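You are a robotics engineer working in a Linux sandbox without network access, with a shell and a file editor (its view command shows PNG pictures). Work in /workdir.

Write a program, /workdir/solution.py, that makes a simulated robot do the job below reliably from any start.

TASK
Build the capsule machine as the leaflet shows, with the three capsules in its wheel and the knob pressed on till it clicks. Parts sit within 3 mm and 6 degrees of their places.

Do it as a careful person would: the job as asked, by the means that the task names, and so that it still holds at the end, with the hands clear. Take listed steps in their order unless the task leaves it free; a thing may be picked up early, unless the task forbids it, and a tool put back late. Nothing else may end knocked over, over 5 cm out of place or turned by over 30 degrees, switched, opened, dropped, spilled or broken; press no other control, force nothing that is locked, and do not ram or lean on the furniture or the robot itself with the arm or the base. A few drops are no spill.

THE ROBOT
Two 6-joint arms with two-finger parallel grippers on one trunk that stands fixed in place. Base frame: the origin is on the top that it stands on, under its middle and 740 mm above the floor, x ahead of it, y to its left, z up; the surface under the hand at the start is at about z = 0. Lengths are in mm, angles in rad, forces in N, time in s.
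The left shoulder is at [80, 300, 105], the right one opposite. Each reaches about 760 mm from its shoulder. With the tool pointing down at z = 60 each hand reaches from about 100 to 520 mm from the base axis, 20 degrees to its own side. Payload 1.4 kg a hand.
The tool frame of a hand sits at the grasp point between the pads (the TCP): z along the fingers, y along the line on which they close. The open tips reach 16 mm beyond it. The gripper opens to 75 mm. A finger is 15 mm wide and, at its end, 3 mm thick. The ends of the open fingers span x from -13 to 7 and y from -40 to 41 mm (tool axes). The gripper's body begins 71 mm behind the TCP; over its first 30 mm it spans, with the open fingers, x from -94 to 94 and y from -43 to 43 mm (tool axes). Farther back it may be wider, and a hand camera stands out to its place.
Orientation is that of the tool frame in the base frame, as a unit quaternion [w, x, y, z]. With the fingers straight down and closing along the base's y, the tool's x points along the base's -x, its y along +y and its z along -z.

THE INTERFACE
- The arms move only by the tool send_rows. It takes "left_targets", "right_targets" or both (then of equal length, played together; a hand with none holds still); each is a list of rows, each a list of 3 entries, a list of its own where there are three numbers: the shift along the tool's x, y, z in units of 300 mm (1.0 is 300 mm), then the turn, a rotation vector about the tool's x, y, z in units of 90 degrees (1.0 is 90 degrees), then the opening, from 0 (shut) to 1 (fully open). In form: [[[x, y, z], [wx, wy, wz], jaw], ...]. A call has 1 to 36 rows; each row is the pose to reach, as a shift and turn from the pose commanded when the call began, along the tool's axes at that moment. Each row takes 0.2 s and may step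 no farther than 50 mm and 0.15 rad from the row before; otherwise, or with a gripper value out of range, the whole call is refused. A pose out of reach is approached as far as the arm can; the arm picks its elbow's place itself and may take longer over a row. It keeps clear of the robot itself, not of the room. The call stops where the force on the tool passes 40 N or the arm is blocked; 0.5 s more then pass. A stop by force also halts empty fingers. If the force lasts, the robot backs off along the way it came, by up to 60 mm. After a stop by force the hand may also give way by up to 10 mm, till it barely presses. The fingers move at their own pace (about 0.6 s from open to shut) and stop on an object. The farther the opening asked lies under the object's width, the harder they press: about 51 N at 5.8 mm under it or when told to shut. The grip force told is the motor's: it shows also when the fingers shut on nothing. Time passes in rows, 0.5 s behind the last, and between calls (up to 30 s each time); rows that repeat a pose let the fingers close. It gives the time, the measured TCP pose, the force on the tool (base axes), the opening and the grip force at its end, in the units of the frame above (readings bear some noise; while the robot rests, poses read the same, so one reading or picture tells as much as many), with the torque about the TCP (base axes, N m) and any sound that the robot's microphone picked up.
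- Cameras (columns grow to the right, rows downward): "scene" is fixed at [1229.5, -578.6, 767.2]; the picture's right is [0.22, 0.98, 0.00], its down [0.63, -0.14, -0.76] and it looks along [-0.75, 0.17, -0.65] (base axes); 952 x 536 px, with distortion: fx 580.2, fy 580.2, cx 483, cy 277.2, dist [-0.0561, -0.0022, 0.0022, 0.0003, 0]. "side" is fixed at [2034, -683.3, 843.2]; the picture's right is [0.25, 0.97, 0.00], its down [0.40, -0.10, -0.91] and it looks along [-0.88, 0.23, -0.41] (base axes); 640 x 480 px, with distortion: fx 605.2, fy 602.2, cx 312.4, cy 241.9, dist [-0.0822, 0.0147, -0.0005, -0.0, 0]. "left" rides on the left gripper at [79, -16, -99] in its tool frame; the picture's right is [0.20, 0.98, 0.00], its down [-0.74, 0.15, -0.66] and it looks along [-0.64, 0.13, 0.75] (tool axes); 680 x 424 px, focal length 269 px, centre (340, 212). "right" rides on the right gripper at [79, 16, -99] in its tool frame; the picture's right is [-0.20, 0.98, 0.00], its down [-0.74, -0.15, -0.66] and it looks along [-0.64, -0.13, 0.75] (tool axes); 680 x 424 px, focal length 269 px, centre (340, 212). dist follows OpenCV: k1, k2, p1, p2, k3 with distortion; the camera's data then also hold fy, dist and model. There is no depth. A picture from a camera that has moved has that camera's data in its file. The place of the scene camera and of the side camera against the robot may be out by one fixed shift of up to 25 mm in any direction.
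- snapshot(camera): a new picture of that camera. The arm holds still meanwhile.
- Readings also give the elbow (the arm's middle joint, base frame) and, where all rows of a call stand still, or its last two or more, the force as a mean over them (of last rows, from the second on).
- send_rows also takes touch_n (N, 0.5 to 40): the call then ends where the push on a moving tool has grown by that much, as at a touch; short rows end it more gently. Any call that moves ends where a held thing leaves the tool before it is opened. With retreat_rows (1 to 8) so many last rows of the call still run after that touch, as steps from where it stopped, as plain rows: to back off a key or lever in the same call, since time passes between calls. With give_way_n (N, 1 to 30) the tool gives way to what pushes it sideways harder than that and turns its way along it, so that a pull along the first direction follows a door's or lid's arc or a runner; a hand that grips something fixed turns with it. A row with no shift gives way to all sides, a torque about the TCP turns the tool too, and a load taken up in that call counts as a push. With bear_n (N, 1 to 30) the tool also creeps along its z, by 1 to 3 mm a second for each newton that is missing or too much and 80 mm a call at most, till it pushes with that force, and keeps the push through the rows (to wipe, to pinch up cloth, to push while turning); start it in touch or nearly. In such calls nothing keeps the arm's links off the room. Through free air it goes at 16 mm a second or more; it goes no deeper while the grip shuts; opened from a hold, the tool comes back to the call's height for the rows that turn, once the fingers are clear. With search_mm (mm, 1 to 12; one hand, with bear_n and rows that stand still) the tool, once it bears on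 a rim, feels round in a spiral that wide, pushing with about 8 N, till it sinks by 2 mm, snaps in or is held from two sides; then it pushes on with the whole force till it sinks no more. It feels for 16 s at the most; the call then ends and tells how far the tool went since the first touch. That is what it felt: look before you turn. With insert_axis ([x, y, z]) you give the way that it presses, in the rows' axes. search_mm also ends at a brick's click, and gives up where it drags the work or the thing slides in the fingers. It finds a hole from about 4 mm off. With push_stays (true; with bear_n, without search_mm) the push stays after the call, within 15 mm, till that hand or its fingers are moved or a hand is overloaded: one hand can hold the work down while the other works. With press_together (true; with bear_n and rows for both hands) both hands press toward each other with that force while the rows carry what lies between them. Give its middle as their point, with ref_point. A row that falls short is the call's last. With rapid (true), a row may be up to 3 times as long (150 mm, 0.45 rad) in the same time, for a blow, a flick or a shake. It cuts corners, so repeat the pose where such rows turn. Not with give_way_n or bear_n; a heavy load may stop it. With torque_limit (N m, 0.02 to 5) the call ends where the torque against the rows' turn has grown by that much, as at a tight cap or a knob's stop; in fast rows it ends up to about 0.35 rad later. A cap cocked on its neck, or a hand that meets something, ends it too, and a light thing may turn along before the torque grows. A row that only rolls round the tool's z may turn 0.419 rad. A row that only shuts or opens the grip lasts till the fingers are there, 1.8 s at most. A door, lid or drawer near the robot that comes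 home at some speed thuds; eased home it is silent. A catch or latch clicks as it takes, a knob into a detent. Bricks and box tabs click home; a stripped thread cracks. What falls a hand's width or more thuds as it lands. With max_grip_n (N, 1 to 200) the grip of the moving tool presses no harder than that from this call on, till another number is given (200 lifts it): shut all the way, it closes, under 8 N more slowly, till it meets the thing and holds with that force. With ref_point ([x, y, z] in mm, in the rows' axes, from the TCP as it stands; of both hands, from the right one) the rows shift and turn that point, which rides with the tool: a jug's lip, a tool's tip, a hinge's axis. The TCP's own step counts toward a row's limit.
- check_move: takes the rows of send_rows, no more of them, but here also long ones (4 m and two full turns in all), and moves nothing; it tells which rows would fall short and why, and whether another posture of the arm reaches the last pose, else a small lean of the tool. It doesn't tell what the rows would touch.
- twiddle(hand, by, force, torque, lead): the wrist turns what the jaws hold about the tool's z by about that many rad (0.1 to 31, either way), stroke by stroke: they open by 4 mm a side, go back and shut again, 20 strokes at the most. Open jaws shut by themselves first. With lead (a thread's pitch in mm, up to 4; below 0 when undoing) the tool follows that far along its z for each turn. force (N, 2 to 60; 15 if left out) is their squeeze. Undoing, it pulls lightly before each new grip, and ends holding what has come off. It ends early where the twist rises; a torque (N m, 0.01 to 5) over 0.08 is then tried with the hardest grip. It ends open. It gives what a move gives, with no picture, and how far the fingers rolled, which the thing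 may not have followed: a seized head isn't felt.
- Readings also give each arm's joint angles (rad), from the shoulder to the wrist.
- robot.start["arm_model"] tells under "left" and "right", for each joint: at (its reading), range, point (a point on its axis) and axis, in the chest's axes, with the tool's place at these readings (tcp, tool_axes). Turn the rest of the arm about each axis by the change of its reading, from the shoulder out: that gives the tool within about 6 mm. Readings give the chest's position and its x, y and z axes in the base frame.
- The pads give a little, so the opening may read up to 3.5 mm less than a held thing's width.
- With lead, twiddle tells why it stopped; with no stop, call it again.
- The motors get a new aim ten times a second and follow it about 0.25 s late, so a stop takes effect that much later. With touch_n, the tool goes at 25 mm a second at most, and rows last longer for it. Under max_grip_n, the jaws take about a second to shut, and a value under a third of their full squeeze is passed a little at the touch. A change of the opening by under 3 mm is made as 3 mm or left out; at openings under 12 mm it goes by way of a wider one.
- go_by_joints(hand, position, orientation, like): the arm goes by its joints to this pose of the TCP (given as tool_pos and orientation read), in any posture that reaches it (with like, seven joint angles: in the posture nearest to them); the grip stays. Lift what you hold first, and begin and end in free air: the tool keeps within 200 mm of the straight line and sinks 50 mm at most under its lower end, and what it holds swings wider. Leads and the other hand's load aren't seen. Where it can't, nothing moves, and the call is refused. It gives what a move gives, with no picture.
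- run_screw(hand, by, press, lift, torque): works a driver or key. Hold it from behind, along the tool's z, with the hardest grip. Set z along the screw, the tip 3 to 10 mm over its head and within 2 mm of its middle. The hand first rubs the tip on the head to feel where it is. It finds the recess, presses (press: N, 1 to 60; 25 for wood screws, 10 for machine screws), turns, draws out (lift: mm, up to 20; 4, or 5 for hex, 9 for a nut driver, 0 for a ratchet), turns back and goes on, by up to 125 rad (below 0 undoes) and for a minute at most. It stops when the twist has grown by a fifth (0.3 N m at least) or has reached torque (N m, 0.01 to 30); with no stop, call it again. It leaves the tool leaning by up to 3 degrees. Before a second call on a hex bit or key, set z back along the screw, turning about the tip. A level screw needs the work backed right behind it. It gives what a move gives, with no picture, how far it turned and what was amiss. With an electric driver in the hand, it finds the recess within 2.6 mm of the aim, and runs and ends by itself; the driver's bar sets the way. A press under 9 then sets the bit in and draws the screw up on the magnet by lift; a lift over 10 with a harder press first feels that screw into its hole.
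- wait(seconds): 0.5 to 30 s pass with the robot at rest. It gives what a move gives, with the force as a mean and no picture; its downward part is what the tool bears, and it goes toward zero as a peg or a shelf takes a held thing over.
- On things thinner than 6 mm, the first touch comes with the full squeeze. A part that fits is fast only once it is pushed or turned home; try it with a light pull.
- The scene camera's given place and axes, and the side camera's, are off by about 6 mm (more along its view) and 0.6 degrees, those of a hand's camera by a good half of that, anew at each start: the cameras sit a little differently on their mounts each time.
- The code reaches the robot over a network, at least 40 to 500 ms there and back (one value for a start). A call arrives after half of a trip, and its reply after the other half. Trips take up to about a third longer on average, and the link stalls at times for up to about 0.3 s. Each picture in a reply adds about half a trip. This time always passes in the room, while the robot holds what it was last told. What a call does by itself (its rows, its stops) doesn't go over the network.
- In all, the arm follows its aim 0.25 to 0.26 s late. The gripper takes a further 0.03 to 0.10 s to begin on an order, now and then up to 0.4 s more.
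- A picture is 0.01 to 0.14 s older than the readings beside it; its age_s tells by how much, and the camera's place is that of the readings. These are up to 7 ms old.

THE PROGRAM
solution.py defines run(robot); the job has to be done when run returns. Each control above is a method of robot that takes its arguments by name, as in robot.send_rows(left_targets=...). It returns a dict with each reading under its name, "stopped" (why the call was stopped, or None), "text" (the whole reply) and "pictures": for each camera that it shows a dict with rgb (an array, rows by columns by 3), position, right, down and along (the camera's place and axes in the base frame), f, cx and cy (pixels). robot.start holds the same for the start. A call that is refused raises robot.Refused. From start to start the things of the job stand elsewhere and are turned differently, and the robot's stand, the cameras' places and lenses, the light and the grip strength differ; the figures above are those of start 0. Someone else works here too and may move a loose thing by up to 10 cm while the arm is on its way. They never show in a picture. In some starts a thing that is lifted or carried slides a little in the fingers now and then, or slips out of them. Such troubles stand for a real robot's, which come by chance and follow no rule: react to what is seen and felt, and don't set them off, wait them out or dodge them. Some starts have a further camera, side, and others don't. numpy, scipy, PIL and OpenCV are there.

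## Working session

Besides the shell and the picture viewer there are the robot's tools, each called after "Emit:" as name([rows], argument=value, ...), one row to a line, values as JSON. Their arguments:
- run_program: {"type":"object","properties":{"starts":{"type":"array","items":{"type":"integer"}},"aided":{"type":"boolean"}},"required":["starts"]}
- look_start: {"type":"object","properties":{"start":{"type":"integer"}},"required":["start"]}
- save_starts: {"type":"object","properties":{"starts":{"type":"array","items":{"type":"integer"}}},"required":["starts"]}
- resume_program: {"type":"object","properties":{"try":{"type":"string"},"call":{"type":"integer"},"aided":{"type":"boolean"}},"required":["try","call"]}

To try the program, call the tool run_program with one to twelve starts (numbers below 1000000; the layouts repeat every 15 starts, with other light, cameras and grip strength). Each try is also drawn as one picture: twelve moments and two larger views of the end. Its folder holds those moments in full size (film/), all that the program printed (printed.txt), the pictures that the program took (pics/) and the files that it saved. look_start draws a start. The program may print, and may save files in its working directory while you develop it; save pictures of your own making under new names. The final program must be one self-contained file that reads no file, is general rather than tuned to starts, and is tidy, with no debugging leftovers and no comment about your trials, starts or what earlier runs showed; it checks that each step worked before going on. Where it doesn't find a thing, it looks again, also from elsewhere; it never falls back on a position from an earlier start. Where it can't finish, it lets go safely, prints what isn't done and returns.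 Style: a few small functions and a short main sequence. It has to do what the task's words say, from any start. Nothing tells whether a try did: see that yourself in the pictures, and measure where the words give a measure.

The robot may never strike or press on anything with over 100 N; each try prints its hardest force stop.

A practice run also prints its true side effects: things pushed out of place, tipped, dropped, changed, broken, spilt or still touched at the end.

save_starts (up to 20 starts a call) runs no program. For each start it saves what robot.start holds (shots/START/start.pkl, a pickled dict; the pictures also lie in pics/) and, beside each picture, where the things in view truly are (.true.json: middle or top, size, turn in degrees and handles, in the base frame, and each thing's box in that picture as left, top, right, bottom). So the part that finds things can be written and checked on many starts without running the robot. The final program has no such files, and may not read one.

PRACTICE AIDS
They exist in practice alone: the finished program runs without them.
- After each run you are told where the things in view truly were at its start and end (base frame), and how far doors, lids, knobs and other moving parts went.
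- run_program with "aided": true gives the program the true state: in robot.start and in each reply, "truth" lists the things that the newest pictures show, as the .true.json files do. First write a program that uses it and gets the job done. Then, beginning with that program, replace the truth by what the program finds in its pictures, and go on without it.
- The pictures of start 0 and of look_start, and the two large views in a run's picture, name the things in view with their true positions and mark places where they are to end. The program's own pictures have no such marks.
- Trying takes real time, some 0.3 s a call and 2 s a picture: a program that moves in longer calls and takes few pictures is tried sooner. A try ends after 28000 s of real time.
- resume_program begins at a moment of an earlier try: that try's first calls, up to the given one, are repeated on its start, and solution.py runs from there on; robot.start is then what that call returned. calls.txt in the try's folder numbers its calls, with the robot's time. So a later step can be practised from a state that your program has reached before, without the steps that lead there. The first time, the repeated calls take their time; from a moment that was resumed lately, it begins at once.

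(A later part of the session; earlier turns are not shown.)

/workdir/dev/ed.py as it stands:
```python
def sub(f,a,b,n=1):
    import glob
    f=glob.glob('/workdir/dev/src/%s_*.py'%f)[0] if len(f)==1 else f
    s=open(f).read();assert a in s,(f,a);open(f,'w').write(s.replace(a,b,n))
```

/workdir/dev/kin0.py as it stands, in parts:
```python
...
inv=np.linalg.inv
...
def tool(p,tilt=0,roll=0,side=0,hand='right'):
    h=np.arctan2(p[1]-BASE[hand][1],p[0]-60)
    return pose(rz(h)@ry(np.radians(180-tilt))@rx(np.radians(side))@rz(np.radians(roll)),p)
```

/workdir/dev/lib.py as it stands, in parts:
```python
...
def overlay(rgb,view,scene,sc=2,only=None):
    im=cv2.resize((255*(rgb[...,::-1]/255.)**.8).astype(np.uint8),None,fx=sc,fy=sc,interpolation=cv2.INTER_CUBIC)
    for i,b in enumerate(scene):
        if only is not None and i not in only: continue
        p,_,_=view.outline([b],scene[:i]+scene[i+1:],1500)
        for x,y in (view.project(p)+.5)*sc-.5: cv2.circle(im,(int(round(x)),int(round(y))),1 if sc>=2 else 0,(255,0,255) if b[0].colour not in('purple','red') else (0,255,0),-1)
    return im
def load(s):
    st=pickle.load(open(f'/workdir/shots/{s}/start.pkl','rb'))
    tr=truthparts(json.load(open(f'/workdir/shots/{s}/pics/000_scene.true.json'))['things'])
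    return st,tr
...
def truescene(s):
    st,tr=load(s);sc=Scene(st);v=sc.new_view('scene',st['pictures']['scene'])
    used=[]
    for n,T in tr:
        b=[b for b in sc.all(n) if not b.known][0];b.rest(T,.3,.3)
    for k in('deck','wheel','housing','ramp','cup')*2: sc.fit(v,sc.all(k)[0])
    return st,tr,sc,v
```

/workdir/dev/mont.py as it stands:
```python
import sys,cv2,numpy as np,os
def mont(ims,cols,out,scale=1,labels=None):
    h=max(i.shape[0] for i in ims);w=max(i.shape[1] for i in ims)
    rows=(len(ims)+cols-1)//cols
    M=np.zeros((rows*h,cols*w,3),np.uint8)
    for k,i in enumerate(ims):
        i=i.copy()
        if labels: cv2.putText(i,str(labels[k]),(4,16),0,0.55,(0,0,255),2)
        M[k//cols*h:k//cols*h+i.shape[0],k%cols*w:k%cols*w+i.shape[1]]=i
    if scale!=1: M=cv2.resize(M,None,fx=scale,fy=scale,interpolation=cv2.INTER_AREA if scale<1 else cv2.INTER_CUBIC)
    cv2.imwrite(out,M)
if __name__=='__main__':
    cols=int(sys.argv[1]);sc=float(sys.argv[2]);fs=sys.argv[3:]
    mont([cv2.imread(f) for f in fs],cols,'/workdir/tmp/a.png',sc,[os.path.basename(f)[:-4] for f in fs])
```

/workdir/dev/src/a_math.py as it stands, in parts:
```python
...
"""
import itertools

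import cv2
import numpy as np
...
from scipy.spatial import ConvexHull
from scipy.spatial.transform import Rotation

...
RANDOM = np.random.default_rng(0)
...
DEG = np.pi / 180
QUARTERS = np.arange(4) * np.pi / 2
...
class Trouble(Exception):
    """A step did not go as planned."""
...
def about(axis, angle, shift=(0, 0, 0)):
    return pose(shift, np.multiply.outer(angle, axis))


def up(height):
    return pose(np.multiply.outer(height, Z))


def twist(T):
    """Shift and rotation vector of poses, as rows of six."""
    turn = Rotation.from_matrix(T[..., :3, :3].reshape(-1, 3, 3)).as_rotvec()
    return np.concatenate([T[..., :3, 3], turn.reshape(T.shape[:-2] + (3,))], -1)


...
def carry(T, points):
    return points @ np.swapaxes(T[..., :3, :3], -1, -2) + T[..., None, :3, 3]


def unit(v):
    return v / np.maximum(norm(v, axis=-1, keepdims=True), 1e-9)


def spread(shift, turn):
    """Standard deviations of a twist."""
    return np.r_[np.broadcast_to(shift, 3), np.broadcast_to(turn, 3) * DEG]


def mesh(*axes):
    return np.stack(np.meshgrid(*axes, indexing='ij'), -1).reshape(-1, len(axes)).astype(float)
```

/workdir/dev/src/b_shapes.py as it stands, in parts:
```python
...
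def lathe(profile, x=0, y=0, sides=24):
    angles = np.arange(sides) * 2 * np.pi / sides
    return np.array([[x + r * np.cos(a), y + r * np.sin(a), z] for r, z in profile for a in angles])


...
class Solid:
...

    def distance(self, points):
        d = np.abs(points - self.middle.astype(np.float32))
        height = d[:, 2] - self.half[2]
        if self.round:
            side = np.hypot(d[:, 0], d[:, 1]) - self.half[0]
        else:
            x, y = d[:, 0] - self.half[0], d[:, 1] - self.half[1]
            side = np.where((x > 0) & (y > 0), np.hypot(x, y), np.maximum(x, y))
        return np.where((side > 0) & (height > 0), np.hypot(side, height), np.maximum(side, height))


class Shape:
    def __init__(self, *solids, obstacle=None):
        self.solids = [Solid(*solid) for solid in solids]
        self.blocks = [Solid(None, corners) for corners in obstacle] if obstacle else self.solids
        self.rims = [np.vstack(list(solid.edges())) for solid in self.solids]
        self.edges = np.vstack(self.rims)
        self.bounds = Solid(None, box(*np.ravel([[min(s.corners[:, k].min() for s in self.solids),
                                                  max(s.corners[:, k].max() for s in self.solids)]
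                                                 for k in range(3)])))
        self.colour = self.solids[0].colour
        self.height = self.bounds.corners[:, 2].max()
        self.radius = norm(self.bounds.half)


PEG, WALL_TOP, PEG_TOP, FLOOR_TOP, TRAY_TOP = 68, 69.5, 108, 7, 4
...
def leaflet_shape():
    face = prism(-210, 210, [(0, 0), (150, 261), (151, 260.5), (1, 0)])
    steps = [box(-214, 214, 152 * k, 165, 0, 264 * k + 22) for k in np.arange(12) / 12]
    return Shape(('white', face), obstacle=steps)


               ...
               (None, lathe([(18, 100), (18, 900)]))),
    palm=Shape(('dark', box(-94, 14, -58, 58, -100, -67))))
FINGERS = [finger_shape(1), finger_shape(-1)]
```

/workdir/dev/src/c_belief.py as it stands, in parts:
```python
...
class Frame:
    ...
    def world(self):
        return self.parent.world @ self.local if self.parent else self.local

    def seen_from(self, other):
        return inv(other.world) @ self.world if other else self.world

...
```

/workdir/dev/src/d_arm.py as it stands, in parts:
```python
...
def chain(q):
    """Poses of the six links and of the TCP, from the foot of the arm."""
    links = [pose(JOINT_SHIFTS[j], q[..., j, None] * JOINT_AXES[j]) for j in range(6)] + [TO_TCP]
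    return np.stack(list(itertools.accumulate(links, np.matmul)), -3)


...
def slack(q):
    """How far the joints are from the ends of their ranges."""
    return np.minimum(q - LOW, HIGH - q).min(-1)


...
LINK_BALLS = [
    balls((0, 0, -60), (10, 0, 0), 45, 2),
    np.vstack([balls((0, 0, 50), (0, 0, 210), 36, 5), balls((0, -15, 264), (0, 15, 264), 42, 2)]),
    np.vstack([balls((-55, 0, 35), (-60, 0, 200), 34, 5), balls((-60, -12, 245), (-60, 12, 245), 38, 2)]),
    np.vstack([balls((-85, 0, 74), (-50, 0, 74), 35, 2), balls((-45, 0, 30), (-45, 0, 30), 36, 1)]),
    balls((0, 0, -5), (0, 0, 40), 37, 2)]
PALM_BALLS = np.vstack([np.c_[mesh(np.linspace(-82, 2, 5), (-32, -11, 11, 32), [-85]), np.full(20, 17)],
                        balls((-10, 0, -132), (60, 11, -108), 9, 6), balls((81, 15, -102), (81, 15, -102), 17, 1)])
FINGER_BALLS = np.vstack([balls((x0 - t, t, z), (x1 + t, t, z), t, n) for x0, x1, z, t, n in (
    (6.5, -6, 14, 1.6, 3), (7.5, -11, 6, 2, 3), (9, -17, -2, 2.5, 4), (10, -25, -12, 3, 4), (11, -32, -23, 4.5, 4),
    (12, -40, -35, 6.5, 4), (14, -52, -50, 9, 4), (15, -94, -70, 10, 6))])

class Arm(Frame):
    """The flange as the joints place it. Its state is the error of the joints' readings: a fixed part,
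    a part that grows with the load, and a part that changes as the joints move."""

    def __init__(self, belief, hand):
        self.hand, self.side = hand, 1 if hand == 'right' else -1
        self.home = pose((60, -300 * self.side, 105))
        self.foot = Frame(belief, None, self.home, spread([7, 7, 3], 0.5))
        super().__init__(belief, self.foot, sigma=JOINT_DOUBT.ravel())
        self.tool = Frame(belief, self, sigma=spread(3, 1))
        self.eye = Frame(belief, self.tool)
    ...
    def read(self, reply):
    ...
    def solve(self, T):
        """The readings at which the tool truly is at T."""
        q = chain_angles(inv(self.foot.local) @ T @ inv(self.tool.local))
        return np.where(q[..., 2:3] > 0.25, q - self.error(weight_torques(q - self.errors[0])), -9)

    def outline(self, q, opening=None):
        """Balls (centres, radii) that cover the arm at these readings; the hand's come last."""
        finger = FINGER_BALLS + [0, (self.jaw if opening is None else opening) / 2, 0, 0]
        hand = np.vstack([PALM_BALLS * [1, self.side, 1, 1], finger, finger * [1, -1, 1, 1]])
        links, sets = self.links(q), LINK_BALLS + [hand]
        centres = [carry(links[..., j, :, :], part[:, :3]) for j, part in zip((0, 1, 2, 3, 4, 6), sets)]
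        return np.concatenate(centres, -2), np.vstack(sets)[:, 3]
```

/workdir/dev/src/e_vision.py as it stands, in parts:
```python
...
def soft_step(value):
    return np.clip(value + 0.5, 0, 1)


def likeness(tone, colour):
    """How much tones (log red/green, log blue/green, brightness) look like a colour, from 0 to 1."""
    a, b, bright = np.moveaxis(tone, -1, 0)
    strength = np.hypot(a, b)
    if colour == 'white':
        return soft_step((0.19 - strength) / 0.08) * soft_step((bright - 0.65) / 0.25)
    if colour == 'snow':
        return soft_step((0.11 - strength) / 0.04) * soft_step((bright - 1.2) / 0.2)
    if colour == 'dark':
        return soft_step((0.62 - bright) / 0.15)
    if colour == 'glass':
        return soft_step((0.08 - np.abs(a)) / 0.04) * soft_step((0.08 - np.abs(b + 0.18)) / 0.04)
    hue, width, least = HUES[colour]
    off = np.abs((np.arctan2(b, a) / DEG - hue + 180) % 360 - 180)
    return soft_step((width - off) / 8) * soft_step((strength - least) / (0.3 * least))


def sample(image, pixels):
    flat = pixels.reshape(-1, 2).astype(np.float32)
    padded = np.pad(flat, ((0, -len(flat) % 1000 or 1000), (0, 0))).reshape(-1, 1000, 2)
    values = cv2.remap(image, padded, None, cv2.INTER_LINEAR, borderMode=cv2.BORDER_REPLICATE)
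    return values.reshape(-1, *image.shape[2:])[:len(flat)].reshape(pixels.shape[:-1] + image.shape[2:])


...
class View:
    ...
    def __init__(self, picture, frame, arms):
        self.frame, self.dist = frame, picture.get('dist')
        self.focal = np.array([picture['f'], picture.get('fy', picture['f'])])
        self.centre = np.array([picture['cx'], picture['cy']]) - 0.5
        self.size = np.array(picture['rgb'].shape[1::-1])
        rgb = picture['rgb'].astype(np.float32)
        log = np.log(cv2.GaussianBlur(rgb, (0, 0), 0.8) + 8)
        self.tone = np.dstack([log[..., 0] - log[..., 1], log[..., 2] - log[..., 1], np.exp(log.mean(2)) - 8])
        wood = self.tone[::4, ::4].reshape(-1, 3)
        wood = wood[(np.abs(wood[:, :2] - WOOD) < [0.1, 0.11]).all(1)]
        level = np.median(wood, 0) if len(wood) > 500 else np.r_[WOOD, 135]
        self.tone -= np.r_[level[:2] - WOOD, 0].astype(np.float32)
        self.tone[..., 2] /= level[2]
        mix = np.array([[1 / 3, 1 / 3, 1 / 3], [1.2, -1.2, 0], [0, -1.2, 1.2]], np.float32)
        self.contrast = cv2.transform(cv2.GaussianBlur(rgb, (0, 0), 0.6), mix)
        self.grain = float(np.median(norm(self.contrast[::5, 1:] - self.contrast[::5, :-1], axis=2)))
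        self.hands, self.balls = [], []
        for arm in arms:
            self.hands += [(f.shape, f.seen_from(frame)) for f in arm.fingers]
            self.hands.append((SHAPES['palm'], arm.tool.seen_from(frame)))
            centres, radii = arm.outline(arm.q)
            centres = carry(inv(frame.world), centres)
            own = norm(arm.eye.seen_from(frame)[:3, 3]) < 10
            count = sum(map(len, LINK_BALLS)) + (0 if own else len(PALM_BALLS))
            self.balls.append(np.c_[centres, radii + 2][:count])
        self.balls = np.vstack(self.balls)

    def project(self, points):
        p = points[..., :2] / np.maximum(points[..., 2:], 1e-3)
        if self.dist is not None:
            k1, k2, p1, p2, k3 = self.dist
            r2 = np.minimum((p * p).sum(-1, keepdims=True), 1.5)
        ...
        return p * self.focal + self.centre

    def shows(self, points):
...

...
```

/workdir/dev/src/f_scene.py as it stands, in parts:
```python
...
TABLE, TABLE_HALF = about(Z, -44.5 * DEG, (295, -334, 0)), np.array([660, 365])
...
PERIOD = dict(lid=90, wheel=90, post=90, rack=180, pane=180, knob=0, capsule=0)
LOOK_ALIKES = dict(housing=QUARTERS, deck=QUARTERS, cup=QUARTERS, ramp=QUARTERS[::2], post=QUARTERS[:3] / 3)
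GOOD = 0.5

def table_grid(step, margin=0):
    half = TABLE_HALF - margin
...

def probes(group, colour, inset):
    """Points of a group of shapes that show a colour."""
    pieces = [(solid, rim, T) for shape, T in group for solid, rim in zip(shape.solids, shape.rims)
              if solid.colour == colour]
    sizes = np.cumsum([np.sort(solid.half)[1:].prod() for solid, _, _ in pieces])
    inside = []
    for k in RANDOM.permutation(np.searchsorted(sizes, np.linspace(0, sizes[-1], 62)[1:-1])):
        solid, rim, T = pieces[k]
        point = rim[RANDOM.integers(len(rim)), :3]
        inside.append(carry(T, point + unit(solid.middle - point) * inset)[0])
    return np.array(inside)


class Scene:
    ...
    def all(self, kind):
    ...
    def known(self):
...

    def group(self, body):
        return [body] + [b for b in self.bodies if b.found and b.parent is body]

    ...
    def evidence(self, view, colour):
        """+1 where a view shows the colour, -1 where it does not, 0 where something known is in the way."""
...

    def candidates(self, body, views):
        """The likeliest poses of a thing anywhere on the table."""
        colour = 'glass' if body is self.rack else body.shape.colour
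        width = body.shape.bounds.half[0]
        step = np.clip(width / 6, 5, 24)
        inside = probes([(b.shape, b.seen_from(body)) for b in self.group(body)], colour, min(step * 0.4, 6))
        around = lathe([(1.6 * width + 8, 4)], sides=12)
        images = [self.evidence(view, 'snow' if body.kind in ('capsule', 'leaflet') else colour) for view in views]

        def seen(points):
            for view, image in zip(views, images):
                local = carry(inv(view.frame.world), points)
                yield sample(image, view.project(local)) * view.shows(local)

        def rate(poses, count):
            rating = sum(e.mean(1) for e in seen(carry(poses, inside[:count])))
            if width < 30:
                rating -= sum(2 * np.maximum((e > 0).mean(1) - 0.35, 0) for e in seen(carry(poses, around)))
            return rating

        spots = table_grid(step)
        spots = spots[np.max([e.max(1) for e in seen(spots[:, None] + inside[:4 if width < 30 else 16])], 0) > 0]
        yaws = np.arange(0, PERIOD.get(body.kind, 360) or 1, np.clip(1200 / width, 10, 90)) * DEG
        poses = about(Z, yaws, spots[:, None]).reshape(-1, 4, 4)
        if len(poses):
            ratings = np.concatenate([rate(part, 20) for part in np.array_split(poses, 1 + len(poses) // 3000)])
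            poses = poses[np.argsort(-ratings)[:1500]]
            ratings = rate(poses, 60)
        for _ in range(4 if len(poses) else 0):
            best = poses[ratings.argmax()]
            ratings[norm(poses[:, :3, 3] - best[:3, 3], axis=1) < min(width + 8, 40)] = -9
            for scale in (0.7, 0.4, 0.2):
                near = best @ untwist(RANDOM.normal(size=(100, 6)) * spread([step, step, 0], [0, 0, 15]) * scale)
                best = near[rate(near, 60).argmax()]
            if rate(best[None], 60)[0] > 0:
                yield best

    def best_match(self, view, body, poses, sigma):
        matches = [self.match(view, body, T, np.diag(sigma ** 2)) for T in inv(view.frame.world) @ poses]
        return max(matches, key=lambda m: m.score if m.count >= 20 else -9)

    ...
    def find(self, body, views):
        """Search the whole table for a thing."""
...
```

```bash
cd /workdir; cat > dev/src/g_plan.py <<'E'


# ---------------------------------------------------------------- keeping clear

FAR = 40


def gaps(points, radii, things):
    """The gap between each ball and the nearest of the things, up to FAR."""
    gap = np.full(len(points), FAR, np.float32)
    for shape, T in things:
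        corners = carry(T, shape.bounds.corners)
        near = np.arange(len(points))
        for k in (2, 0, 1):
            off = np.abs(points[near, k] - corners[:, k].mean()) - radii[near]
            near = near[off < np.ptp(corners[:, k]) / 2 + FAR]
        local = carry(inv(T).astype(np.float32), points[near])
        gap[near] = np.minimum(gap[near], np.min([b.distance(local) for b in shape.blocks], 0) - radii[near])
    return gap


def clearance(scene, arm, q, opening=None, skip=(), load=None, floor=0):
    """The least gap between the arm at these readings, with its load, and everything around it."""
    links = arm.links(q.reshape(-1, 6))
    centres, radii = arm.outline(links, opening, load)
    radii = radii + np.select([np.arange(len(radii)) < n for n in (LINKS, LINKS + len(PALM_BALLS))], [8, 3])
    upper = carry(inv(links[:, 1]), centres[:, LINKS:]) - 132 * Z
    upper[..., 2] = np.maximum(np.abs(upper[..., 2]) - 132, 0)
    least = np.minimum((norm(upper, axis=2) - radii[LINKS:]).min(1) - 40,
                       (centres[:, LINKS:, 2] - radii[LINKS:]).min(1) - floor)
    centres, radii = centres[:, 3:], radii[3:]
    points, sizes = centres.reshape(-1, 3).astype(np.float32), np.tile(radii, len(links)).astype(np.float32)
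    things = [(b.shape, b.world) for b in scene.known() if b not in skip and b is not arm.held]
    gap = gaps(points, sizes, things + [(SHAPES['foot'], a.foot.local) for a in scene.arms.values()])
    gap = np.minimum(gap, (points - TABLE[:3, 3]) @ TABLE[:3, 1] + TABLE_HALF[1] + 15 - sizes)
    others, reach = scene.other(arm).outline()
    near = np.nonzero(((points > others.min(0) - 130) & (points < others.max(0) + 130)).all(1))[0]
    gap[near] = np.minimum(gap[near], (cdist(points[near], others[::2]) - reach[::2]).min(1) - sizes[near] - 15)
    return np.minimum(least, gap.reshape(len(links), -1).min(1)).reshape(q.shape[:-1])


def curve(start, bends, goal, count):
    """Points along cubic curves, one for each pair of control points."""
    t = np.linspace(0, 1, count)[:, None]
    return ((1 - t) ** 3 * start + 3 * t * (1 - t) ** 2 * bends[..., :1, :]
            + 3 * t ** 2 * (1 - t) * bends[..., 1:, :] + t ** 3 * goal)


def route(scene, arm, goal):
    """Joint angles along a way to the goal that stays clear of everything."""
    def gap(q):
        return clearance(scene, arm, q, load=arm.held, floor=scene.unseen_height())

    def shortfall(path):
        tips = chain(path)[..., 6, :3, 3]
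        wanted = [end + 0.4 * norm(tips - tips[:, k, None], axis=2) for end, k in zip(ends, (0, -1))]
        gaps_along = gap(path)
        beyond = np.maximum(np.minimum(0.05, slack(path[:, [0, -1]]).min()) - slack(path), 0) * 300
        return (np.maximum(np.minimum(np.minimum(*wanted), 30) - gaps_along, 0) + beyond,
                np.maximum(np.minimum(ends.min() - 2, 10) - gaps_along, 0) + beyond)

    def cost(bends):
        path = curve(arm.q, bends, goal, 26)
        tight, hit = shortfall(path)
        length = norm(np.diff(path, axis=1) * [1.5, 1.5, 1.2, 0.7, 0.6, 0.4], axis=2).sum(1)
        return tight.max(1) + 2 * tight.mean(1) + 5 * hit.max(1) + 4 * (length - norm(goal - arm.q))

    ends = gap(np.array([arm.q, goal]))
    straight = np.linspace(arm.q, goal, 4)[None, 1:3]
    for wide in (0.3, 0.6, 1):
        raised = straight - RANDOM.exponential(wide, (16, 2, 6)) * [0, 0.7, 0.5, 0.3, 0, 0]
        bends = straight if cost(straight)[0] < 4 else np.vstack([straight, raised])
        path = curve(arm.q, evolve(cost, bends, wide, int(6 + 14 * wide), 20, enough=9), goal, 80)
        if shortfall(path[None])[1].max() < 1:
            return path
    raise Trouble(f'no clear way for the {arm.hand} arm')


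def viewpoint(scene, arm, target, distance, rise, heading=None):
    """Joint angles at which the arm's camera sees the target from about this distance and elevation."""
    yaw, tip, roll, far, nod = RANDOM.uniform(-1, 1, (5, 6000))
    eyes = (about(Z, yaw * np.pi, target) @ about(Y, np.pi / 2 + rise + 0.6 * tip) @ about(Z, roll * np.pi)
            @ up(-distance * 1.8 ** far) @ about(X, 0.15 * nod - 0.3))
    q = arm.solve(eyes @ inv(arm.eye.local))
    cost = np.abs(far) + 0.7 * np.abs(tip) + 0.1 * norm(q - arm.q, axis=1) + 0.3 * np.abs(q[:, 4])
    if heading is not None:
        cost += 1 - np.cos(yaw * np.pi - heading)
    best = np.argsort(cost + 100 * (slack(q) < 0.1))[:min(300, (slack(q) >= 0.1).sum())]
    if len(best):
        gap = clearance(scene, arm, q[best], load=arm.held, floor=scene.unseen_height())
        centres, radii = scene.other(arm).outline()
        sight = np.linspace(eyes[best, :3, 3], target, 12)[:-3].reshape(-1, 3)
        hidden = (cdist(sight, centres) < radii + 15).any(1).reshape(-1, len(best)).any(0)
        k = (cost[best] + hidden + (FAR - gap) / 25 + 100 * (gap < 20)).argmin()
        if gap[k] >= 20:
            return q[best[k]]
    raise Trouble(f'no place to look from for the {arm.hand} arm')


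# ---------------------------------------------------------------- grips

ALL_ROUND = np.arange(24) * 15 * DEG
Pinch = namedtuple('Pinch', 'heights pad yaws width opening force')
PINCHES = dict(
    cup=Pinch([20], 8, QUARTERS[1::2], 54, 72, 25), ramp=Pinch([20], 6, QUARTERS[1::2], 44, 62, 200),
    deck=Pinch([19], 6, ALL_ROUND, 23.4, 50, 200), wheel=Pinch([104, 92, 80], 0, ALL_ROUND, 15.8, 45, 200),
    capsule=Pinch([14.5], 7, ALL_ROUND, 32, 56, 20), post=Pinch([68, 58, 48, 38], 0, QUARTERS, 22, 44, 200),
    pane=Pinch([68, 58, 48, 38], 0, QUARTERS[::2], 3, 20, 200), lid=Pinch([14], 8.5, ALL_ROUND, 31.6, 54, 200),
    knob=Pinch([13], 8, ALL_ROUND, 38.4, 62, 200))
Plan = namedtuple('Plan', 'merit arm grip goal')


def grips(body):
    """Poses of the tool that can hold a thing, in the thing's frame, and their merits."""
    pinch = PINCHES[body.kind]
    height, yaw, tilt = mesh(pinch.heights, pinch.yaws, np.arange(-90, 91, 6 if len(pinch.yaws) < 9 else 10) * DEG).T
    raised = 2 * np.abs(np.sin(2 * tilt)) * (body.kind == 'lid')
    tools = about(Z, yaw, np.outer(height + raised, Z)) @ about(Y, np.pi - tilt) @ up(-pinch.pad)
    hand = hand_balls(pinch.opening, 1)
    points = carry(tools, hand[:, :3]).reshape(-1, 3)
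    gap = gaps(points, np.tile(hand[:, 3] + 6 * (hand[:, 2] < -60), len(tools)), [(body.shape, np.eye(4))])
    free = gap.reshape(len(tools), -1).min(1) > 0
    return tools[free], (-3 * tilt ** 2 + 0.04 * (height - pinch.heights[0]))[free]


def stand_off(body, grip):
    """How far the open hand must rise from a grip to be clear above the thing."""
    corners = carry(body.world, body.shape.bounds.corners)
    return corners[:, 2].max() - (body.world @ grip)[..., 2, 3] + 26 + 16 * (body.kind == 'lid')


def columns(arm, tools, heights):
    """Joint angles along vertical lines above poses of the tool."""
    return arm.solve(up(np.multiply.outer(heights, np.linspace(0, 1, 4))) @ tools[..., None, :, :])


def plan_move(scene, arm, body, goals, hover, preference=0):
    """The best grip for taking a thing to one of the goals, coming down on it from a height."""
    pinch, (tools, merit) = PINCHES[body.kind], grips(body)
    rise = stand_off(body, tools)
    take = columns(arm, body.world @ tools, rise)
    ease = np.minimum(slack(take).min(1), 0.25)
    keep = np.nonzero(ease > 0.06)[0]
    if len(keep):
        gap = np.minimum(clearance(scene, arm, take[keep], pinch.opening, [body], floor=-12).min(1), 14)
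        merit[keep] += 30 * ease[keep] + gap
        keep = keep[gap > 3]
        keep = keep[np.argsort(-merit[keep])[:8000 // len(goals)]]
    if not len(keep):
        return None
    put = columns(arm, goals @ tools[keep, None], np.maximum(rise[keep, None] - 20, hover))
    ease = np.minimum(slack(put).min(2), 0.25)
    merit = (merit[keep, None] + 40 * ease + preference - 2 * np.abs(put[:, :, 0, 4])
             - 0.7 * norm(put[:, :, 0] - take[keep, :1], axis=2) - 1000 * (ease < 0.06))
    i, j = np.unravel_index(np.argsort(-merit, axis=None)[:400], merit.shape)
    gap = np.minimum(clearance(scene, arm, put[i, j], pinch.width + 8, [body], floor=-12).min(1), 14)
    merit = merit[i, j] + 1.5 * gap - 1000 * (gap < 2)
    k = merit.argmax()
    return Plan(merit[k], arm, tools[keep[i[k]]], j[k]) if merit[k] > -500 else None
E
python - <<'E'
exec(open('/workdir/dev/ed.py').read())
sub('a','import itertools\n','import itertools\nfrom collections import namedtuple\n')
sub('a','from scipy.spatial.transform','from scipy.spatial.distance import cdist\nfrom scipy.spatial.transform')
s=open('dev/src/a_math.py').read()
s+='''

def evolve(cost, guesses, sigma, rounds, size, enough=-np.inf):
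    """Random search for the lowest cost, from a few first guesses."""
    costs = cost(guesses)
    for scale in np.geomspace(1, 0.12, rounds):
        if costs.min() < enough:
            break
        best = np.argsort(costs)[:size // 8]
        steps = RANDOM.normal(size=(size,) + guesses.shape[1:]) * sigma * scale
        fresh = guesses[RANDOM.choice(best, size)] + steps * (RANDOM.random(steps.shape) < 0.6)
        guesses, costs = np.concatenate([guesses[best], fresh]), np.r_[costs[best], cost(fresh)]
    return guesses[costs.argmin()]
'''
open('dev/src/a_math.py','w').write(s)
sub('b',"""        self.radius = norm(self.bounds.half)
""","""        self.radius = norm(self.bounds.half)
        self.skin = np.vstack([block.filling() for block in self.blocks])
""")
sub('b',"""    def distance(self, points):""","""    def filling(self):
        points = mesh(*[np.linspace(-h, h, 2 + int(h / 13)) for h in self.half])
        if self.round:
            points[:, :2] /= np.maximum(norm(points[:, :2], axis=1, keepdims=True) / self.half[0], 1)
        return points + self.middle

    def distance(self, points):""")
sub('b',"""    palm=Shape(""","""    foot=Shape((None, box(-37, 37, -102, 102, -105, -83)), (None, lathe([(45, -105), (45, -15)]))),
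    palm=Shape(""")
sub('b',"return Shape(('white', face), obstacle=steps)","return Shape(('snow', face), obstacle=steps)")
sub('d',"""

class Arm(Frame):""","""LINKS = sum(map(len, LINK_BALLS))


def hand_balls(opening, side):
    finger = FINGER_BALLS + [0, opening / 2, 0, 0]
    return np.vstack([PALM_BALLS * [1, side, 1, 1], finger, finger * [1, -1, 1, 1]])


class Arm(Frame):""")
s=open('dev/src/d_arm.py').read()
s=s[:s.index('    def outline(')]+'''    def outline(self, links=None, opening=None, load=None):
        """Balls (centres, radii) that cover the links, the hand and its load, in this order."""
        links = self.links(self.q) if links is None else links
        hand = hand_balls(self.opening if opening is None else opening, self.side)
        if load:
            hand = np.vstack([hand, np.pad(carry(load.local, load.shape.skin), ((0, 0), (0, 1)))])
        sets = LINK_BALLS + [hand]
        centres = [carry(links[..., j, :, :], part[:, :3]) for j, part in zip((0, 1, 2, 3, 4, 6), sets)]
        return np.concatenate(centres, -2), np.vstack(sets)[:, 3]
'''
open('dev/src/d_arm.py','w').write(s)
sub('e','arm.outline(arm.q)','arm.outline()')
sub('e','sum(map(len, LINK_BALLS)) + (0 if own','LINKS + (0 if own')
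sub('f',"""    def group(self, body):""","""    def other(self, arm):
        return self.arms['left' if arm.hand == 'right' else 'right']

    def unseen_height(self):
        \"\"\"How high things may stand that have not been found yet.\"\"\"
        return max([b.shape.height for b in self.bodies if not b.known], default=0)

    def group(self, body):""")
s=open('dev/src/f_scene.py').read()
a=s.index('    def candidates(');b=s.index('    def best_match(')
s=s[:a]+'''    def candidates(self, body, views):
        """The likeliest poses of a thing anywhere on the table."""
        colour = 'glass' if body is self.rack else body.shape.colour
        width = body.shape.bounds.half[0]
        step = np.clip(width / 6, 5, 24)
        inside = probes([(b.shape, b.seen_from(body)) for b in self.group(body)], colour, min(step * 0.5, 12))
        around = lathe([(1.6 * width + 8, 4)], sides=12)
        images = [self.evidence(view, 'snow' if body.kind == 'capsule' else colour) for view in views]

        def seen(points):
            for view, image in zip(views, images):
                local = carry(inv(view.frame.world), points)
                yield sample(image, view.project(local)) * view.shows(local), unit(local)

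        def cost(places, count=60):
            poses, total = about(Z, places[:, 2], places * [1, 1, 0]), 0
            rings = seen(carry(poses, around)) if width < 30 else [(np.zeros((1, 1)), None)] * len(views)
            for (shown, rays), (ring, _) in zip(seen(carry(poses, inside[:count])), rings):
                rays = rays - rays.mean(1, keepdims=True)
                size = norm(np.cross(rays[:, 1:], rays[:, :-1]), axis=2).mean(1) ** 0.5
                total = total - size * (shown.mean(1) - 2 * np.maximum((ring > 0).mean(1) - 0.35, 0))
            return total

        spots = table_grid(step)
        spots = spots[np.max([e.max(1) for e, _ in seen(spots[:, None] + inside[:4 if width < 30 else 16])], 0) > 0]
        yaws = np.arange(0, PERIOD.get(body.kind, 360) or 1, np.clip(1200 / width, 10, 90)) * DEG
        places = (spots[:, None] + np.outer(yaws, Z)).reshape(-1, 3)
        if len(places):
            costs = np.concatenate([cost(part, 20) for part in np.array_split(places, 1 + len(places) // 3000)])
            places = places[np.argsort(costs)[:1500]]
        for _ in range(5):
            if len(places):
                best = evolve(cost, places, [step, step, 0.2], 8, 64)
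                places = places[norm(places[:, :2] - best[:2], axis=1) > min(width + 8, 40)]
                if cost(best[None])[0] < 0:
                    yield about(Z, best[2], best * [1, 1, 0])

'''+s[b:]
open('dev/src/f_scene.py','w').write(s)
sub('f',"ramp=QUARTERS[::2], post=QUARTERS[:3] / 3)","ramp=QUARTERS[::2],\n                   post=QUARTERS[:3] / 3, wheel=QUARTERS / 4)")
E
python dev/t1.py 0 1 2 4 5 6 7 8 9 10 11 12 13 14 33 2>&1 | cut -c1-260
```

```text
0 6.3s miss ['rack', 'post', 'post', 'post'] mast 0/0 q0.50 hous 1/0 q0.75 deck 1/-0 q0.67 whee 2/0 q0.69 lid 0/0 q0.85 leaf 0/0 q0.88 ramp 4/-0 q0.70 knob 0/0 q0.87 cup 2/-1 q0.76 caps 2/0 q0.83 caps 1/0 q0.84 caps 1/0 q0.83 post 2/-13 q0.63
1 5.5s miss ['ramp', 'rack', 'post', 'post', 'post'] mast 0/0 q0.60 hous 1/-0 q0.69 deck 1/0 q0.68 whee 1/-1 q0.67 lid 0/0 q0.78 leaf 0/0 q0.86 knob 0/0 q0.88 cup 0/-1 q0.72 caps 1/0 q0.88 caps 1/0 q0.87 caps 1/0 q0.87 post 14/39 q0.58
2 5.5s miss ['knob', 'rack', 'post', 'post'] mast 0/0 q0.51 hous 1/-1 q0.74 deck 1/-1 q0.66 whee 1/-0 q0.68 lid 0/0 q0.80 leaf 0/0 q0.89 ramp 3/1 q0.79 cup 3/-1 q0.67 caps 1/0 q0.86 caps 1/0 q0.86 caps 1/0 q0.85 post 5/6 q0.65 post 2/21 q0.61
4 5.9s miss ['rack', 'post', 'post', 'post'] mast 0/0 q0.49 hous 0/-1 q0.76 deck 1/-1 q0.66 whee 1/-1 q0.70 lid 0/0 q0.71 leaf 0/0 q0.88 ramp 5/-0 q0.73 knob 0/0 q0.88 cup 3/-1 q0.77 caps 2/0 q0.86 caps 2/0 q0.85 caps 3/0 q0.84 post 7/2 q0.63
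5 7.3s miss ['leaflet', 'capsule', 'rack', 'post', 'post', 'post', 'post'] mast 0/0 q0.48 hous 1/-0 q0.78 deck 0/-0 q0.65 whee 1/-0 q0.70 lid 0/0 q0.77 ramp 3/1 q0.79 knob 0/0 q0.86 cup 2/-1 q0.76 caps 1/0 q0.85 caps 1/0 q0.86
6 5.8s miss ['rack', 'post', 'post', 'post'] mast 0/0 q0.50 hous 1/-1 q0.73 deck 0/-0 q0.66 whee 1/-0 q0.70 lid 0/0 q0.80 leaf 0/0 q0.88 ramp 4/-0 q0.83 knob 0/0 q0.85 cup 5/-1 q0.79 caps 1/0 q0.81 caps 1/0 q0.80 caps 2/0 q0.84 post 7/10 q0.64
7 6.1s miss ['rack', 'post', 'post', 'post'] mast 0/0 q0.42 hous 1/-1 q0.72 deck 1/-0 q0.59 whee 2/-0 q0.71 lid 0/0 q0.72 leaf 0/0 q0.83 ramp 2/-0 q0.65 knob 0/0 q0.85 cup 2/1 q0.79 caps 3/0 q0.82 caps 2/0 q0.78 caps 3/0 q0.83 post 3/0 q0.64
8 6.0s miss ['rack', 'post', 'post', 'post', 'post'] mast 0/0 q0.51 hous 0/-0 q0.74 deck 1/-1 q0.70 whee 0/-0 q0.68 lid 0/0 q0.77 leaf 0/0 q0.86 ramp 1/-0 q0.80 knob 0/0 q0.86 cup 1/0 q0.76 caps 1/0 q0.88 caps 2/0 q0.88 caps 1/0 q0.87
9 6.3s miss ['rack', 'post', 'post', 'post'] mast 0/0 q0.50 hous 1/0 q0.67 deck 0/0 q0.65 whee 1/0 q0.70 lid 0/0 q0.76 leaf 0/0 q0.89 ramp 0/0 q0.80 knob 0/0 q0.88 cup 2/1 q0.79 caps 2/0 q0.87 caps 1/0 q0.87 caps 1/0 q0.86 post 2/6 q0.66
10 6.0s miss ['rack', 'post', 'post', 'post', 'post'] mast 0/0 q0.48 hous 1/-1 q0.68 deck 0/0 q0.73 whee 1/1 q0.69 lid 0/0 q0.81 leaf 0/0 q0.86 ramp 3/0 q0.80 knob 0/0 q0.88 cup 1/1 q0.79 caps 1/0 q0.88 caps 1/0 q0.88 caps 2/0 q0.85
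11 5.8s miss ['rack', 'post', 'post', 'post', 'post'] mast 0/0 q0.48 hous 1/1 q0.68 deck 1/-0 q0.59 whee 1/-1 q0.55 lid 0/0 q0.79 leaf 0/0 q0.81 ramp 3/-1 q0.77 knob 0/0 q0.88 cup 2/178 q0.74 caps 1/0 q0.85 caps 0/0 q0.85 caps 1/0 q0.84
12 6.8s miss ['leaflet', 'ramp', 'rack', 'post', 'post', 'post', 'post'] mast 0/0 q0.62 hous 2/-0 q0.71 deck 1/0 q0.68 whee 2/0 q0.68 lid 0/0 q0.78 knob 0/0 q0.88 cup 3/-1 q0.80 caps 1/0 q0.81 caps 438/0 q0.56 caps 2/0 q0.81
13 6.0s miss ['rack', 'post', 'post', 'post', 'post'] mast 0/0 q0.43 hous 1/-0 q0.74 deck 0/0 q0.72 whee 1/0 q0.70 lid 0/0 q0.83 leaf 0/0 q0.89 ramp 3/0 q0.78 knob 0/0 q0.88 cup 3/180 q0.78 caps 2/0 q0.88 caps 2/0 q0.87 caps 2/0 q0.87
14 6.5s miss ['rack', 'post', 'post', 'post', 'post'] mast 0/0 q0.49 hous 1/-0 q0.71 deck 0/-1 q0.64 whee 1/-0 q0.71 lid 0/0 q0.79 leaf 0/0 q0.86 ramp 1/-0 q0.78 knob 0/0 q0.85 cup 2/0 q0.77 caps 2/0 q0.81 caps 1/0 q0.77 caps 1/0 q0.81
33 6.1s miss ['rack', 'post', 'post'] mast 0/0 q0.48 hous 1/-0 q0.70 deck 0/0 q0.61 whee 1/0 q0.66 lid 0/0 q0.80 leaf 0/0 q0.88 ramp 3/0 q0.76 knob 0/0 q0.85 cup 1/-2 q0.70 caps 2/0 q0.86 caps 1/0 q0.85 caps 1/0 q0.81 post 4/-0 q0.64 post 3/-9 q0.54
```

```bash
cd /workdir; cat > tmp/x.py <<'E'
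exec(open('/workdir/dev/lib.py').read())
ims=[]
for s in (5,12):
    st,tr,sc,v=truescene(s);b=sc.all('leaflet')[0]
    C=list(sc.candidates(b,[v]))
    for T in C: print(s,twist(T)[[0,1,5]],[round(m.quality,2) for m in [sc.best_match(v,b,T[None],spread([15,15,1.5],[.4,.4,8]))]])
    im=overlay(st['pictures']['scene']['rgb'],v,[(b.shape,inv(v.frame.world)@C[0])],1)
    e=sc.evidence(v,'snow');ims+=[im[:420,:640],cv2.cvtColor(((e+1)*127).astype(np.uint8),cv2.COLOR_GRAY2BGR)[:420,:640]]
mont(ims,2,'/workdir/tmp/a.png',.8)
E
python tmp/x.py
```

```text
5 [ 363.72 -574.86    2.28] [np.float32(0.88)]
5 [ 365.32 -679.64    0.17] [np.float32(0.41)]
5 [ 150.44 -700.56   -0.88] [np.float32(0.38)]
5 [ 245.18 -630.71   -1.5 ] [np.float32(0.28)]
5 [ 207.26 -659.57   -1.32] [np.float32(0.3)]
12 [119.32 272.52  -0.11] [np.float32(0.4)]
```

View /workdir/tmp/a.png

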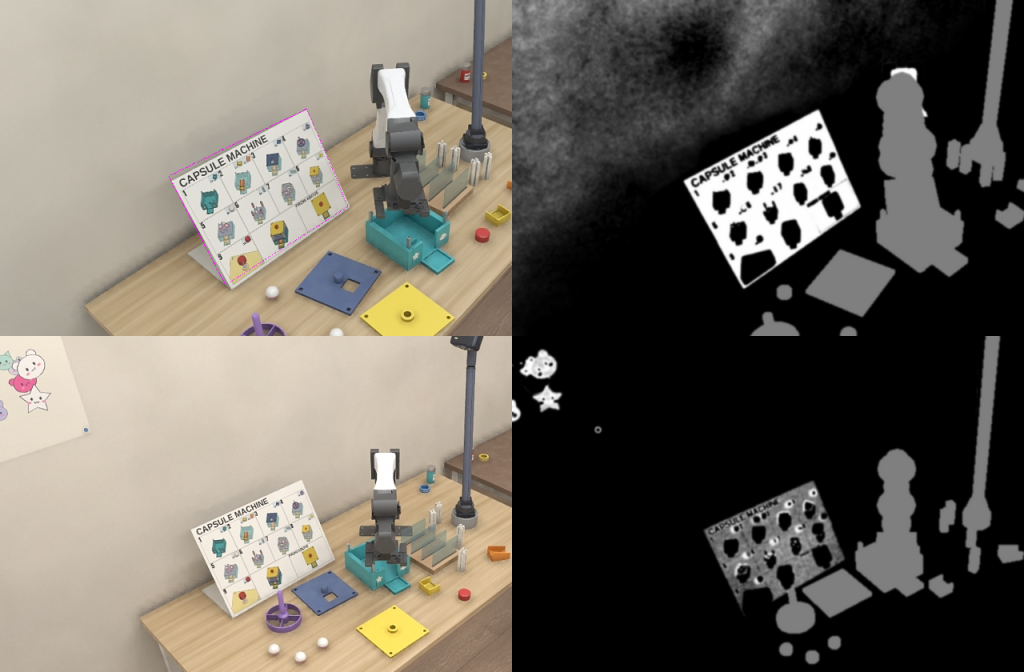

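```bash
cd /workdir; python - <<'E'
exec(open('/workdir/dev/ed.py').read())
sub('e',"""        wood = self.tone[::4, ::4].reshape(-1, 3)
        wood = wood[(np.abs(wood[:, :2] - WOOD) < [0.1, 0.11]).all(1)]
        level = np.median(wood, 0) if len(wood) > 500 else np.r_[WOOD, 135]
""","""        top = carry(inv(frame.world), table_grid(12))
        wood = sample(self.tone, self.project(top[self.shows(top)]))
        wood = wood[(np.abs(wood[:, :2] - WOOD) < [0.12, 0.14]).all(1)]
        level = np.median(wood, 0) if len(wood) > 40 else np.r_[WOOD, 135]
""")
E
cat > tmp/x.py <<'E'
exec(open('/workdir/dev/lib.py').read())
for s in sorted(map(int,os.listdir('shots'))):
    st,tr,sc,v=truescene(s);b=sc.all('leaflet')[0];f=sc.find(b,[v])
    t=lambda P:sample(v.tone,v.project(carry(inv(v.frame.world),P)))
    cap=np.median(t(np.array([T[:3,3]+[8,0,22] for n,T in tr if n=='capsule'])),0)
    wall=np.median(t(carry(TABLE,mesh(np.arange(100,600,30),[-375],[200,250,300]))),0)
    arm=t(carry(sc.arms['right'].links(sc.arms['right'].q)[2],mesh([-60,-50],[0],[80,100,120,140])));arm=arm[np.argsort(arm[:,2])[-3]]
    print(s,f,np.median(t(carry(b.world,mesh(np.arange(-200,200,10),[2],[4]))),0) if f else None,'cap',cap,'wall',wall,'arm',arm)
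E
python tmp/x.py
```

```text
0 True [ 0.02 -0.06  1.37] cap [ 0.01 -0.03  1.58] wall [ 0.04 -0.1   1.08] arm [-0.   -0.02  1.42]
1 True [ 0.03 -0.07  1.29] cap [ 0.01 -0.04  1.67] wall [ 0.04 -0.1   1.13] arm [-0.01 -0.01  1.77]
2 True [ 0.02 -0.06  1.29] cap [ 0.01 -0.04  1.61] wall [ 0.04 -0.1   1.1 ] arm [ 0.   -0.02  1.73]
4 True [ 0.02 -0.06  1.31] cap [ 0.   -0.03  1.66] wall [ 0.04 -0.1   1.07] arm [-0.01 -0.    1.78]
5 False None cap [ 0.   -0.03  1.61] wall [ 0.04 -0.1   1.09] arm [-0.01 -0.01  1.7 ]
6 True [ 0.03 -0.07  1.31] cap [ 0.01 -0.03  1.6 ] wall [ 0.04 -0.1   1.08] arm [ 0.   -0.01  1.72]
7 True [ 0.02 -0.06  1.22] cap [ 0.   -0.03  1.7 ] wall [ 0.04 -0.1   1.08] arm [-0.   -0.01  1.7 ]
8 True [ 0.02 -0.07  1.24] cap [ 0.01 -0.04  1.66] wall [ 0.04 -0.1   1.12] arm [ 0.03 -0.03  1.7 ]
9 True [ 0.02 -0.06  1.34] cap [-0.   -0.02  1.63] wall [ 0.04 -0.09  1.1 ] arm [-0.01 -0.01  1.67]
10 True [ 0.02 -0.07  1.27] cap [ 0.01 -0.04  1.7 ] wall [ 0.04 -0.11  1.1 ] arm [ 0.01 -0.04  1.72]
11 True [ 0.03 -0.07  1.35] cap [ 0.01 -0.01  1.6 ] wall [ 0.04 -0.1   1.14] arm [0.   0.   1.61]
12 True [ 0.02 -0.06  1.23] cap [-0.01 -0.03  1.59] wall [ 0.04 -0.1   1.14] arm [-0.03  0.01  1.64]
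13 True [ 0.03 -0.07  1.37] cap [ 0.01 -0.05  1.65] wall [ 0.04 -0.11  1.13] arm [ 0.01 -0.03  1.4 ]
14 True [ 0.02 -0.05  1.28] cap [ 0.01 -0.02  1.6 ] wall [ 0.04 -0.1   1.15] arm [-0.    0.01  1.82]
15 False None cap [-0.02  0.    1.6 ] wall [ 0.04 -0.1   1.07] arm [-0.   -0.02  1.43]
16 True [ 0.02 -0.06  1.24] cap [ 0.01 -0.03  1.6 ] wall [ 0.04 -0.1   1.12] arm [ 0.01 -0.01  1.74]
17 True [ 0.02 -0.06  1.33] cap [ 0.01 -0.03  1.64] wall [ 0.04 -0.1   1.12] arm [-0.   -0.01  1.75]
19 True [ 0.02 -0.05  1.33] cap [-0.   -0.01  1.62] wall [ 0.04 -0.09  1.13] arm [-0.01  0.01  1.84]
20 True [ 0.03 -0.07  1.25] cap [ 0.01 -0.04  1.61] wall [ 0.04 -0.1   1.1 ] arm [-0.   -0.01  1.75]
21 True [ 0.03 -0.06  1.31] cap [ 0.   -0.04  1.61] wall [ 0.04 -0.1   1.13] arm [ 0.07 -0.06  1.71]
22 True [ 0.02 -0.07  1.24] cap [ 0.   -0.03  1.63] wall [ 0.04 -0.1   1.12] arm [ 0.01 -0.02  1.65]
23 True [ 0.03 -0.07  1.22] cap [ 0.01 -0.03  1.73] wall [ 0.04 -0.1   1.08] arm [ 0.01 -0.02  1.8 ]
24 True [ 0.02 -0.06  1.38] cap [ 0.   -0.03  1.6 ] wall [ 0.04 -0.1   1.14] arm [-0.01  0.    1.79]
25 True [ 0.02 -0.06  1.29] cap [-0.   -0.03  1.61] wall [ 0.04 -0.1   1.13] arm [-0.03  0.01  1.7 ]
26 True [ 0.02 -0.05  1.39] cap [ 0.   -0.02  1.67] wall [ 0.04 -0.09  1.15] arm [-0.01  0.    1.9 ]
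27 True [ 0.02 -0.06  1.29] cap [ 0.   -0.03  1.69] wall [ 0.04 -0.1   1.08] arm [-0.01 -0.    1.79]
28 True [ 0.01 -0.05  1.37] cap [-0.   -0.03  1.6 ] wall [ 0.04 -0.09  1.19] arm [ 0.   -0.02  1.4 ]
29 True [ 0.01 -0.06  1.32] cap [-0.   -0.03  1.63] wall [ 0.04 -0.1   1.1 ] arm [-0.   -0.01  1.75]
33 True [ 0.02 -0.06  1.39] cap [-0.   -0.03  1.66] wall [ 0.04 -0.1   1.09] arm [ 0.   -0.01  1.4 ]
48 True [ 0.02 -0.06  1.35] cap [ 0.01 -0.03  1.63] wall [ 0.04 -0.1   1.06] arm [ 0.   -0.02  1.5 ]
5003 True [ 0.02 -0.07  1.25] cap [ 0.   -0.03  1.65] wall [ 0.04 -0.1   1.14] arm [-0.01 -0.01  1.75]
77777 True [ 0.02 -0.07  1.33] cap [ 0.   -0.03  1.67] wall [ 0.04 -0.1   1.12] arm [-0.01 -0.01  1.76]
123456 True [ 0.02 -0.06  1.32] cap [-0.   -0.03  1.63] wall [ 0.04 -0.09  1.17] arm [-0.01  0.    1.81]
```

```bash
cd /workdir; python - <<'E'
exec(open('/workdir/dev/ed.py').read())
sub('e',"soft_step((0.11 - strength) / 0.04) * soft_step((bright - 1.2) / 0.2)","soft_step((0.1 - strength) / 0.03) * soft_step((bright - 1.16) / 0.14)")
E
cat > tmp/x.py <<'E'
exec(open('/workdir/dev/lib.py').read())
for s in (5,15,12,7,23,28):
    st,tr,sc,v=truescene(s);b=sc.all('leaflet')[0]
    for rep in range(4):
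        T=next(sc.candidates(b,[v]));m=sc.best_match(v,b,T[None],spread([15,15,1.5],[.4,.4,8]))
        print(s,twist(T)[[0,1,5]],twist(v.frame.world@m.pose)[[0,1,5]],'%.2f'%m.quality,end=' | ')
    print()
E
python tmp/x.py
```

```text
5 [ 379.34 -568.34    2.38] [ 377.21 -562.82    2.32] 0.89 | 5 [ 379.71 -562.29    2.33] [ 377.21 -562.89    2.32] 0.89 | 5 [ 366.91 -472.38    2.93] [ 347.88 -492.11    2.8 ] 0.18 | 5 [ 382.83 -565.14    2.33] [ 377.21 -562.89    2.32] 0.89 | 
15 [ 253.36 -779.05   -0.8 ] [ 224.52 -809.33   -0.81] 0.38 | 15 [ 434.52 -637.11    2.38] [ 431.43 -634.09    2.35] 0.88 | 15 [ 426.85 -633.43    2.4 ] [ 431.44 -634.08    2.35] 0.88 | 15 [ 421.58 -646.04    2.36] [ 431.4  -634.11    2.35] 0.88 | 
12 [ 389.7  -535.93    3.  ] [ 365.76 -552.29    2.87] 0.23 | 12 [ 381.33 -635.23    2.35] [ 393.38 -624.52    2.36] 0.86 | 12 [ 382.84 -635.22    2.3 ] [ 393.41 -624.59    2.36] 0.86 | 12 [ 377.51 -634.22    2.36] [ 393.34 -624.5     2.36] 0.86 | 
7 [ 309.75 -545.98    2.48] [ 328.94 -532.15    2.47] 0.84 | 7 [ 238.5  -714.7     0.92] [ 231.02 -714.17    0.97] 0.10 | 7 [ 354.81 -520.76    2.51] [ 329.13 -532.07    2.47] 0.84 | 7 [ 106.24 -672.66   -1.32] [ 125.42 -652.51   -1.33] 0.23 | 
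23 [ 313.9 -534.     2.4] [ 318.64 -522.2     2.39] 0.86 | 23 [ 314.08 -533.94    2.4 ] [ 318.64 -522.19    2.39] 0.86 | 23 [ 314.75 -534.52    2.4 ] [ 318.64 -522.2     2.39] 0.86 | 23 [ 317.43 -533.3     2.4 ] [ 318.62 -522.21    2.39] 0.86 | 
28 [ 425.61 -616.31    2.26] [ 460.36 -611.14    2.27] 0.88 | 28 [ 336.96 -683.38   -1.61] [ 334.74 -650.16   -1.83] 0.22 | 28 [ 360.98 -532.99    2.3 ] [ 388.68 -526.55    2.27] 0.52 | 28 [ 323.38 -683.52   -1.67] [ 327.22 -643.06   -1.81] 0.31 | 
```

```bash
cd /workdir; python - <<'E'
exec(open('/workdir/dev/ed.py').read())
sub('f',"""        inside.append(carry(T, point + unit(solid.middle - point) * inset)[0])""",
"""        inset = step * (0.4 if len(solid.hulls) > 1 else RANDOM.uniform(0.1, 2))
        inside.append(carry(T, point + (solid.middle - point) * min(1, inset / norm(solid.middle - point)))[0])""")
sub('f','def probes(group, colour, inset):','def probes(group, colour, step):')
sub('f',"colour, min(step * 0.5, 12))","colour, step)")
sub('f',"""        images = [self.evidence(view, 'snow' if body.kind == 'capsule' else colour) for view in views]
""","""        images = [self.evidence(view, 'snow' if body.kind == 'capsule' else colour) for view in views]
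        if body.kind == 'leaflet':
            images = [cv2.morphologyEx(image, cv2.MORPH_CLOSE, np.ones((31, 31))) for image in images]
""")
E
python tmp/x.py
```

```text
5 [ 368.8  -563.48    2.33] [ 377.15 -562.89    2.32] 0.89 | 5 [ 376.71 -571.28    2.32] [ 377.21 -562.9     2.32] 0.89 | 5 [ 370.65 -573.48    2.32] [ 377.16 -562.91    2.32] 0.89 | 5 [ 361.64 -552.49    2.39] [ 377.15 -562.9     2.32] 0.88 | 
15 [ 431.66 -637.06    2.36] [ 431.44 -634.1     2.35] 0.88 | 15 [ 433.79 -649.55    2.32] [ 431.49 -634.09    2.35] 0.88 | 15 [ 428.83 -635.51    2.38] [ 431.43 -634.1     2.35] 0.88 | 15 [ 429.18 -639.37    2.39] [ 431.43 -634.08    2.35] 0.88 | 
12 [ 373.55 -624.32    2.42] [ 393.28 -624.41    2.36] 0.86 | 12 [ 389.78 -634.74    2.3 ] [ 393.49 -624.59    2.36] 0.86 | 12 [ 388.8  -630.4     2.38] [ 393.47 -624.43    2.36] 0.86 | 12 [ 385.28 -637.36    2.4 ] [ 393.33 -624.42    2.36] 0.86 | 
7 [ 313.64 -539.2     2.46] [ 328.97 -532.16    2.47] 0.84 | 7 [ 321.96 -539.28    2.45] [ 328.99 -532.17    2.47] 0.84 | 7 [ 311.03 -538.32    2.5 ] [ 328.94 -532.14    2.47] 0.84 | 7 [ 316.41 -543.53    2.52] [ 328.92 -532.12    2.47] 0.84 | 
23 [ 311.96 -528.89    2.46] [ 318.63 -522.17    2.39] 0.86 | 23 [ 311.83 -530.87    2.37] [ 318.63 -522.22    2.39] 0.86 | 23 [ 315.68 -527.88    2.39] [ 318.64 -522.2     2.39] 0.86 | 23 [ 319.46 -524.4     2.4 ] [ 318.66 -522.19    2.39] 0.86 | 
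28 [ 458.82 -615.94    2.31] [ 460.38 -611.1     2.27] 0.89 | 28 [ 439.11 -629.05    2.4 ] [ 460.5  -610.93    2.27] 0.88 | 28 [ 458.2  -623.3     2.46] [ 460.42 -610.72    2.27] 0.88 | 28 [ 456.4  -618.97    2.27] [ 460.38 -611.15    2.27] 0.88 | 
```

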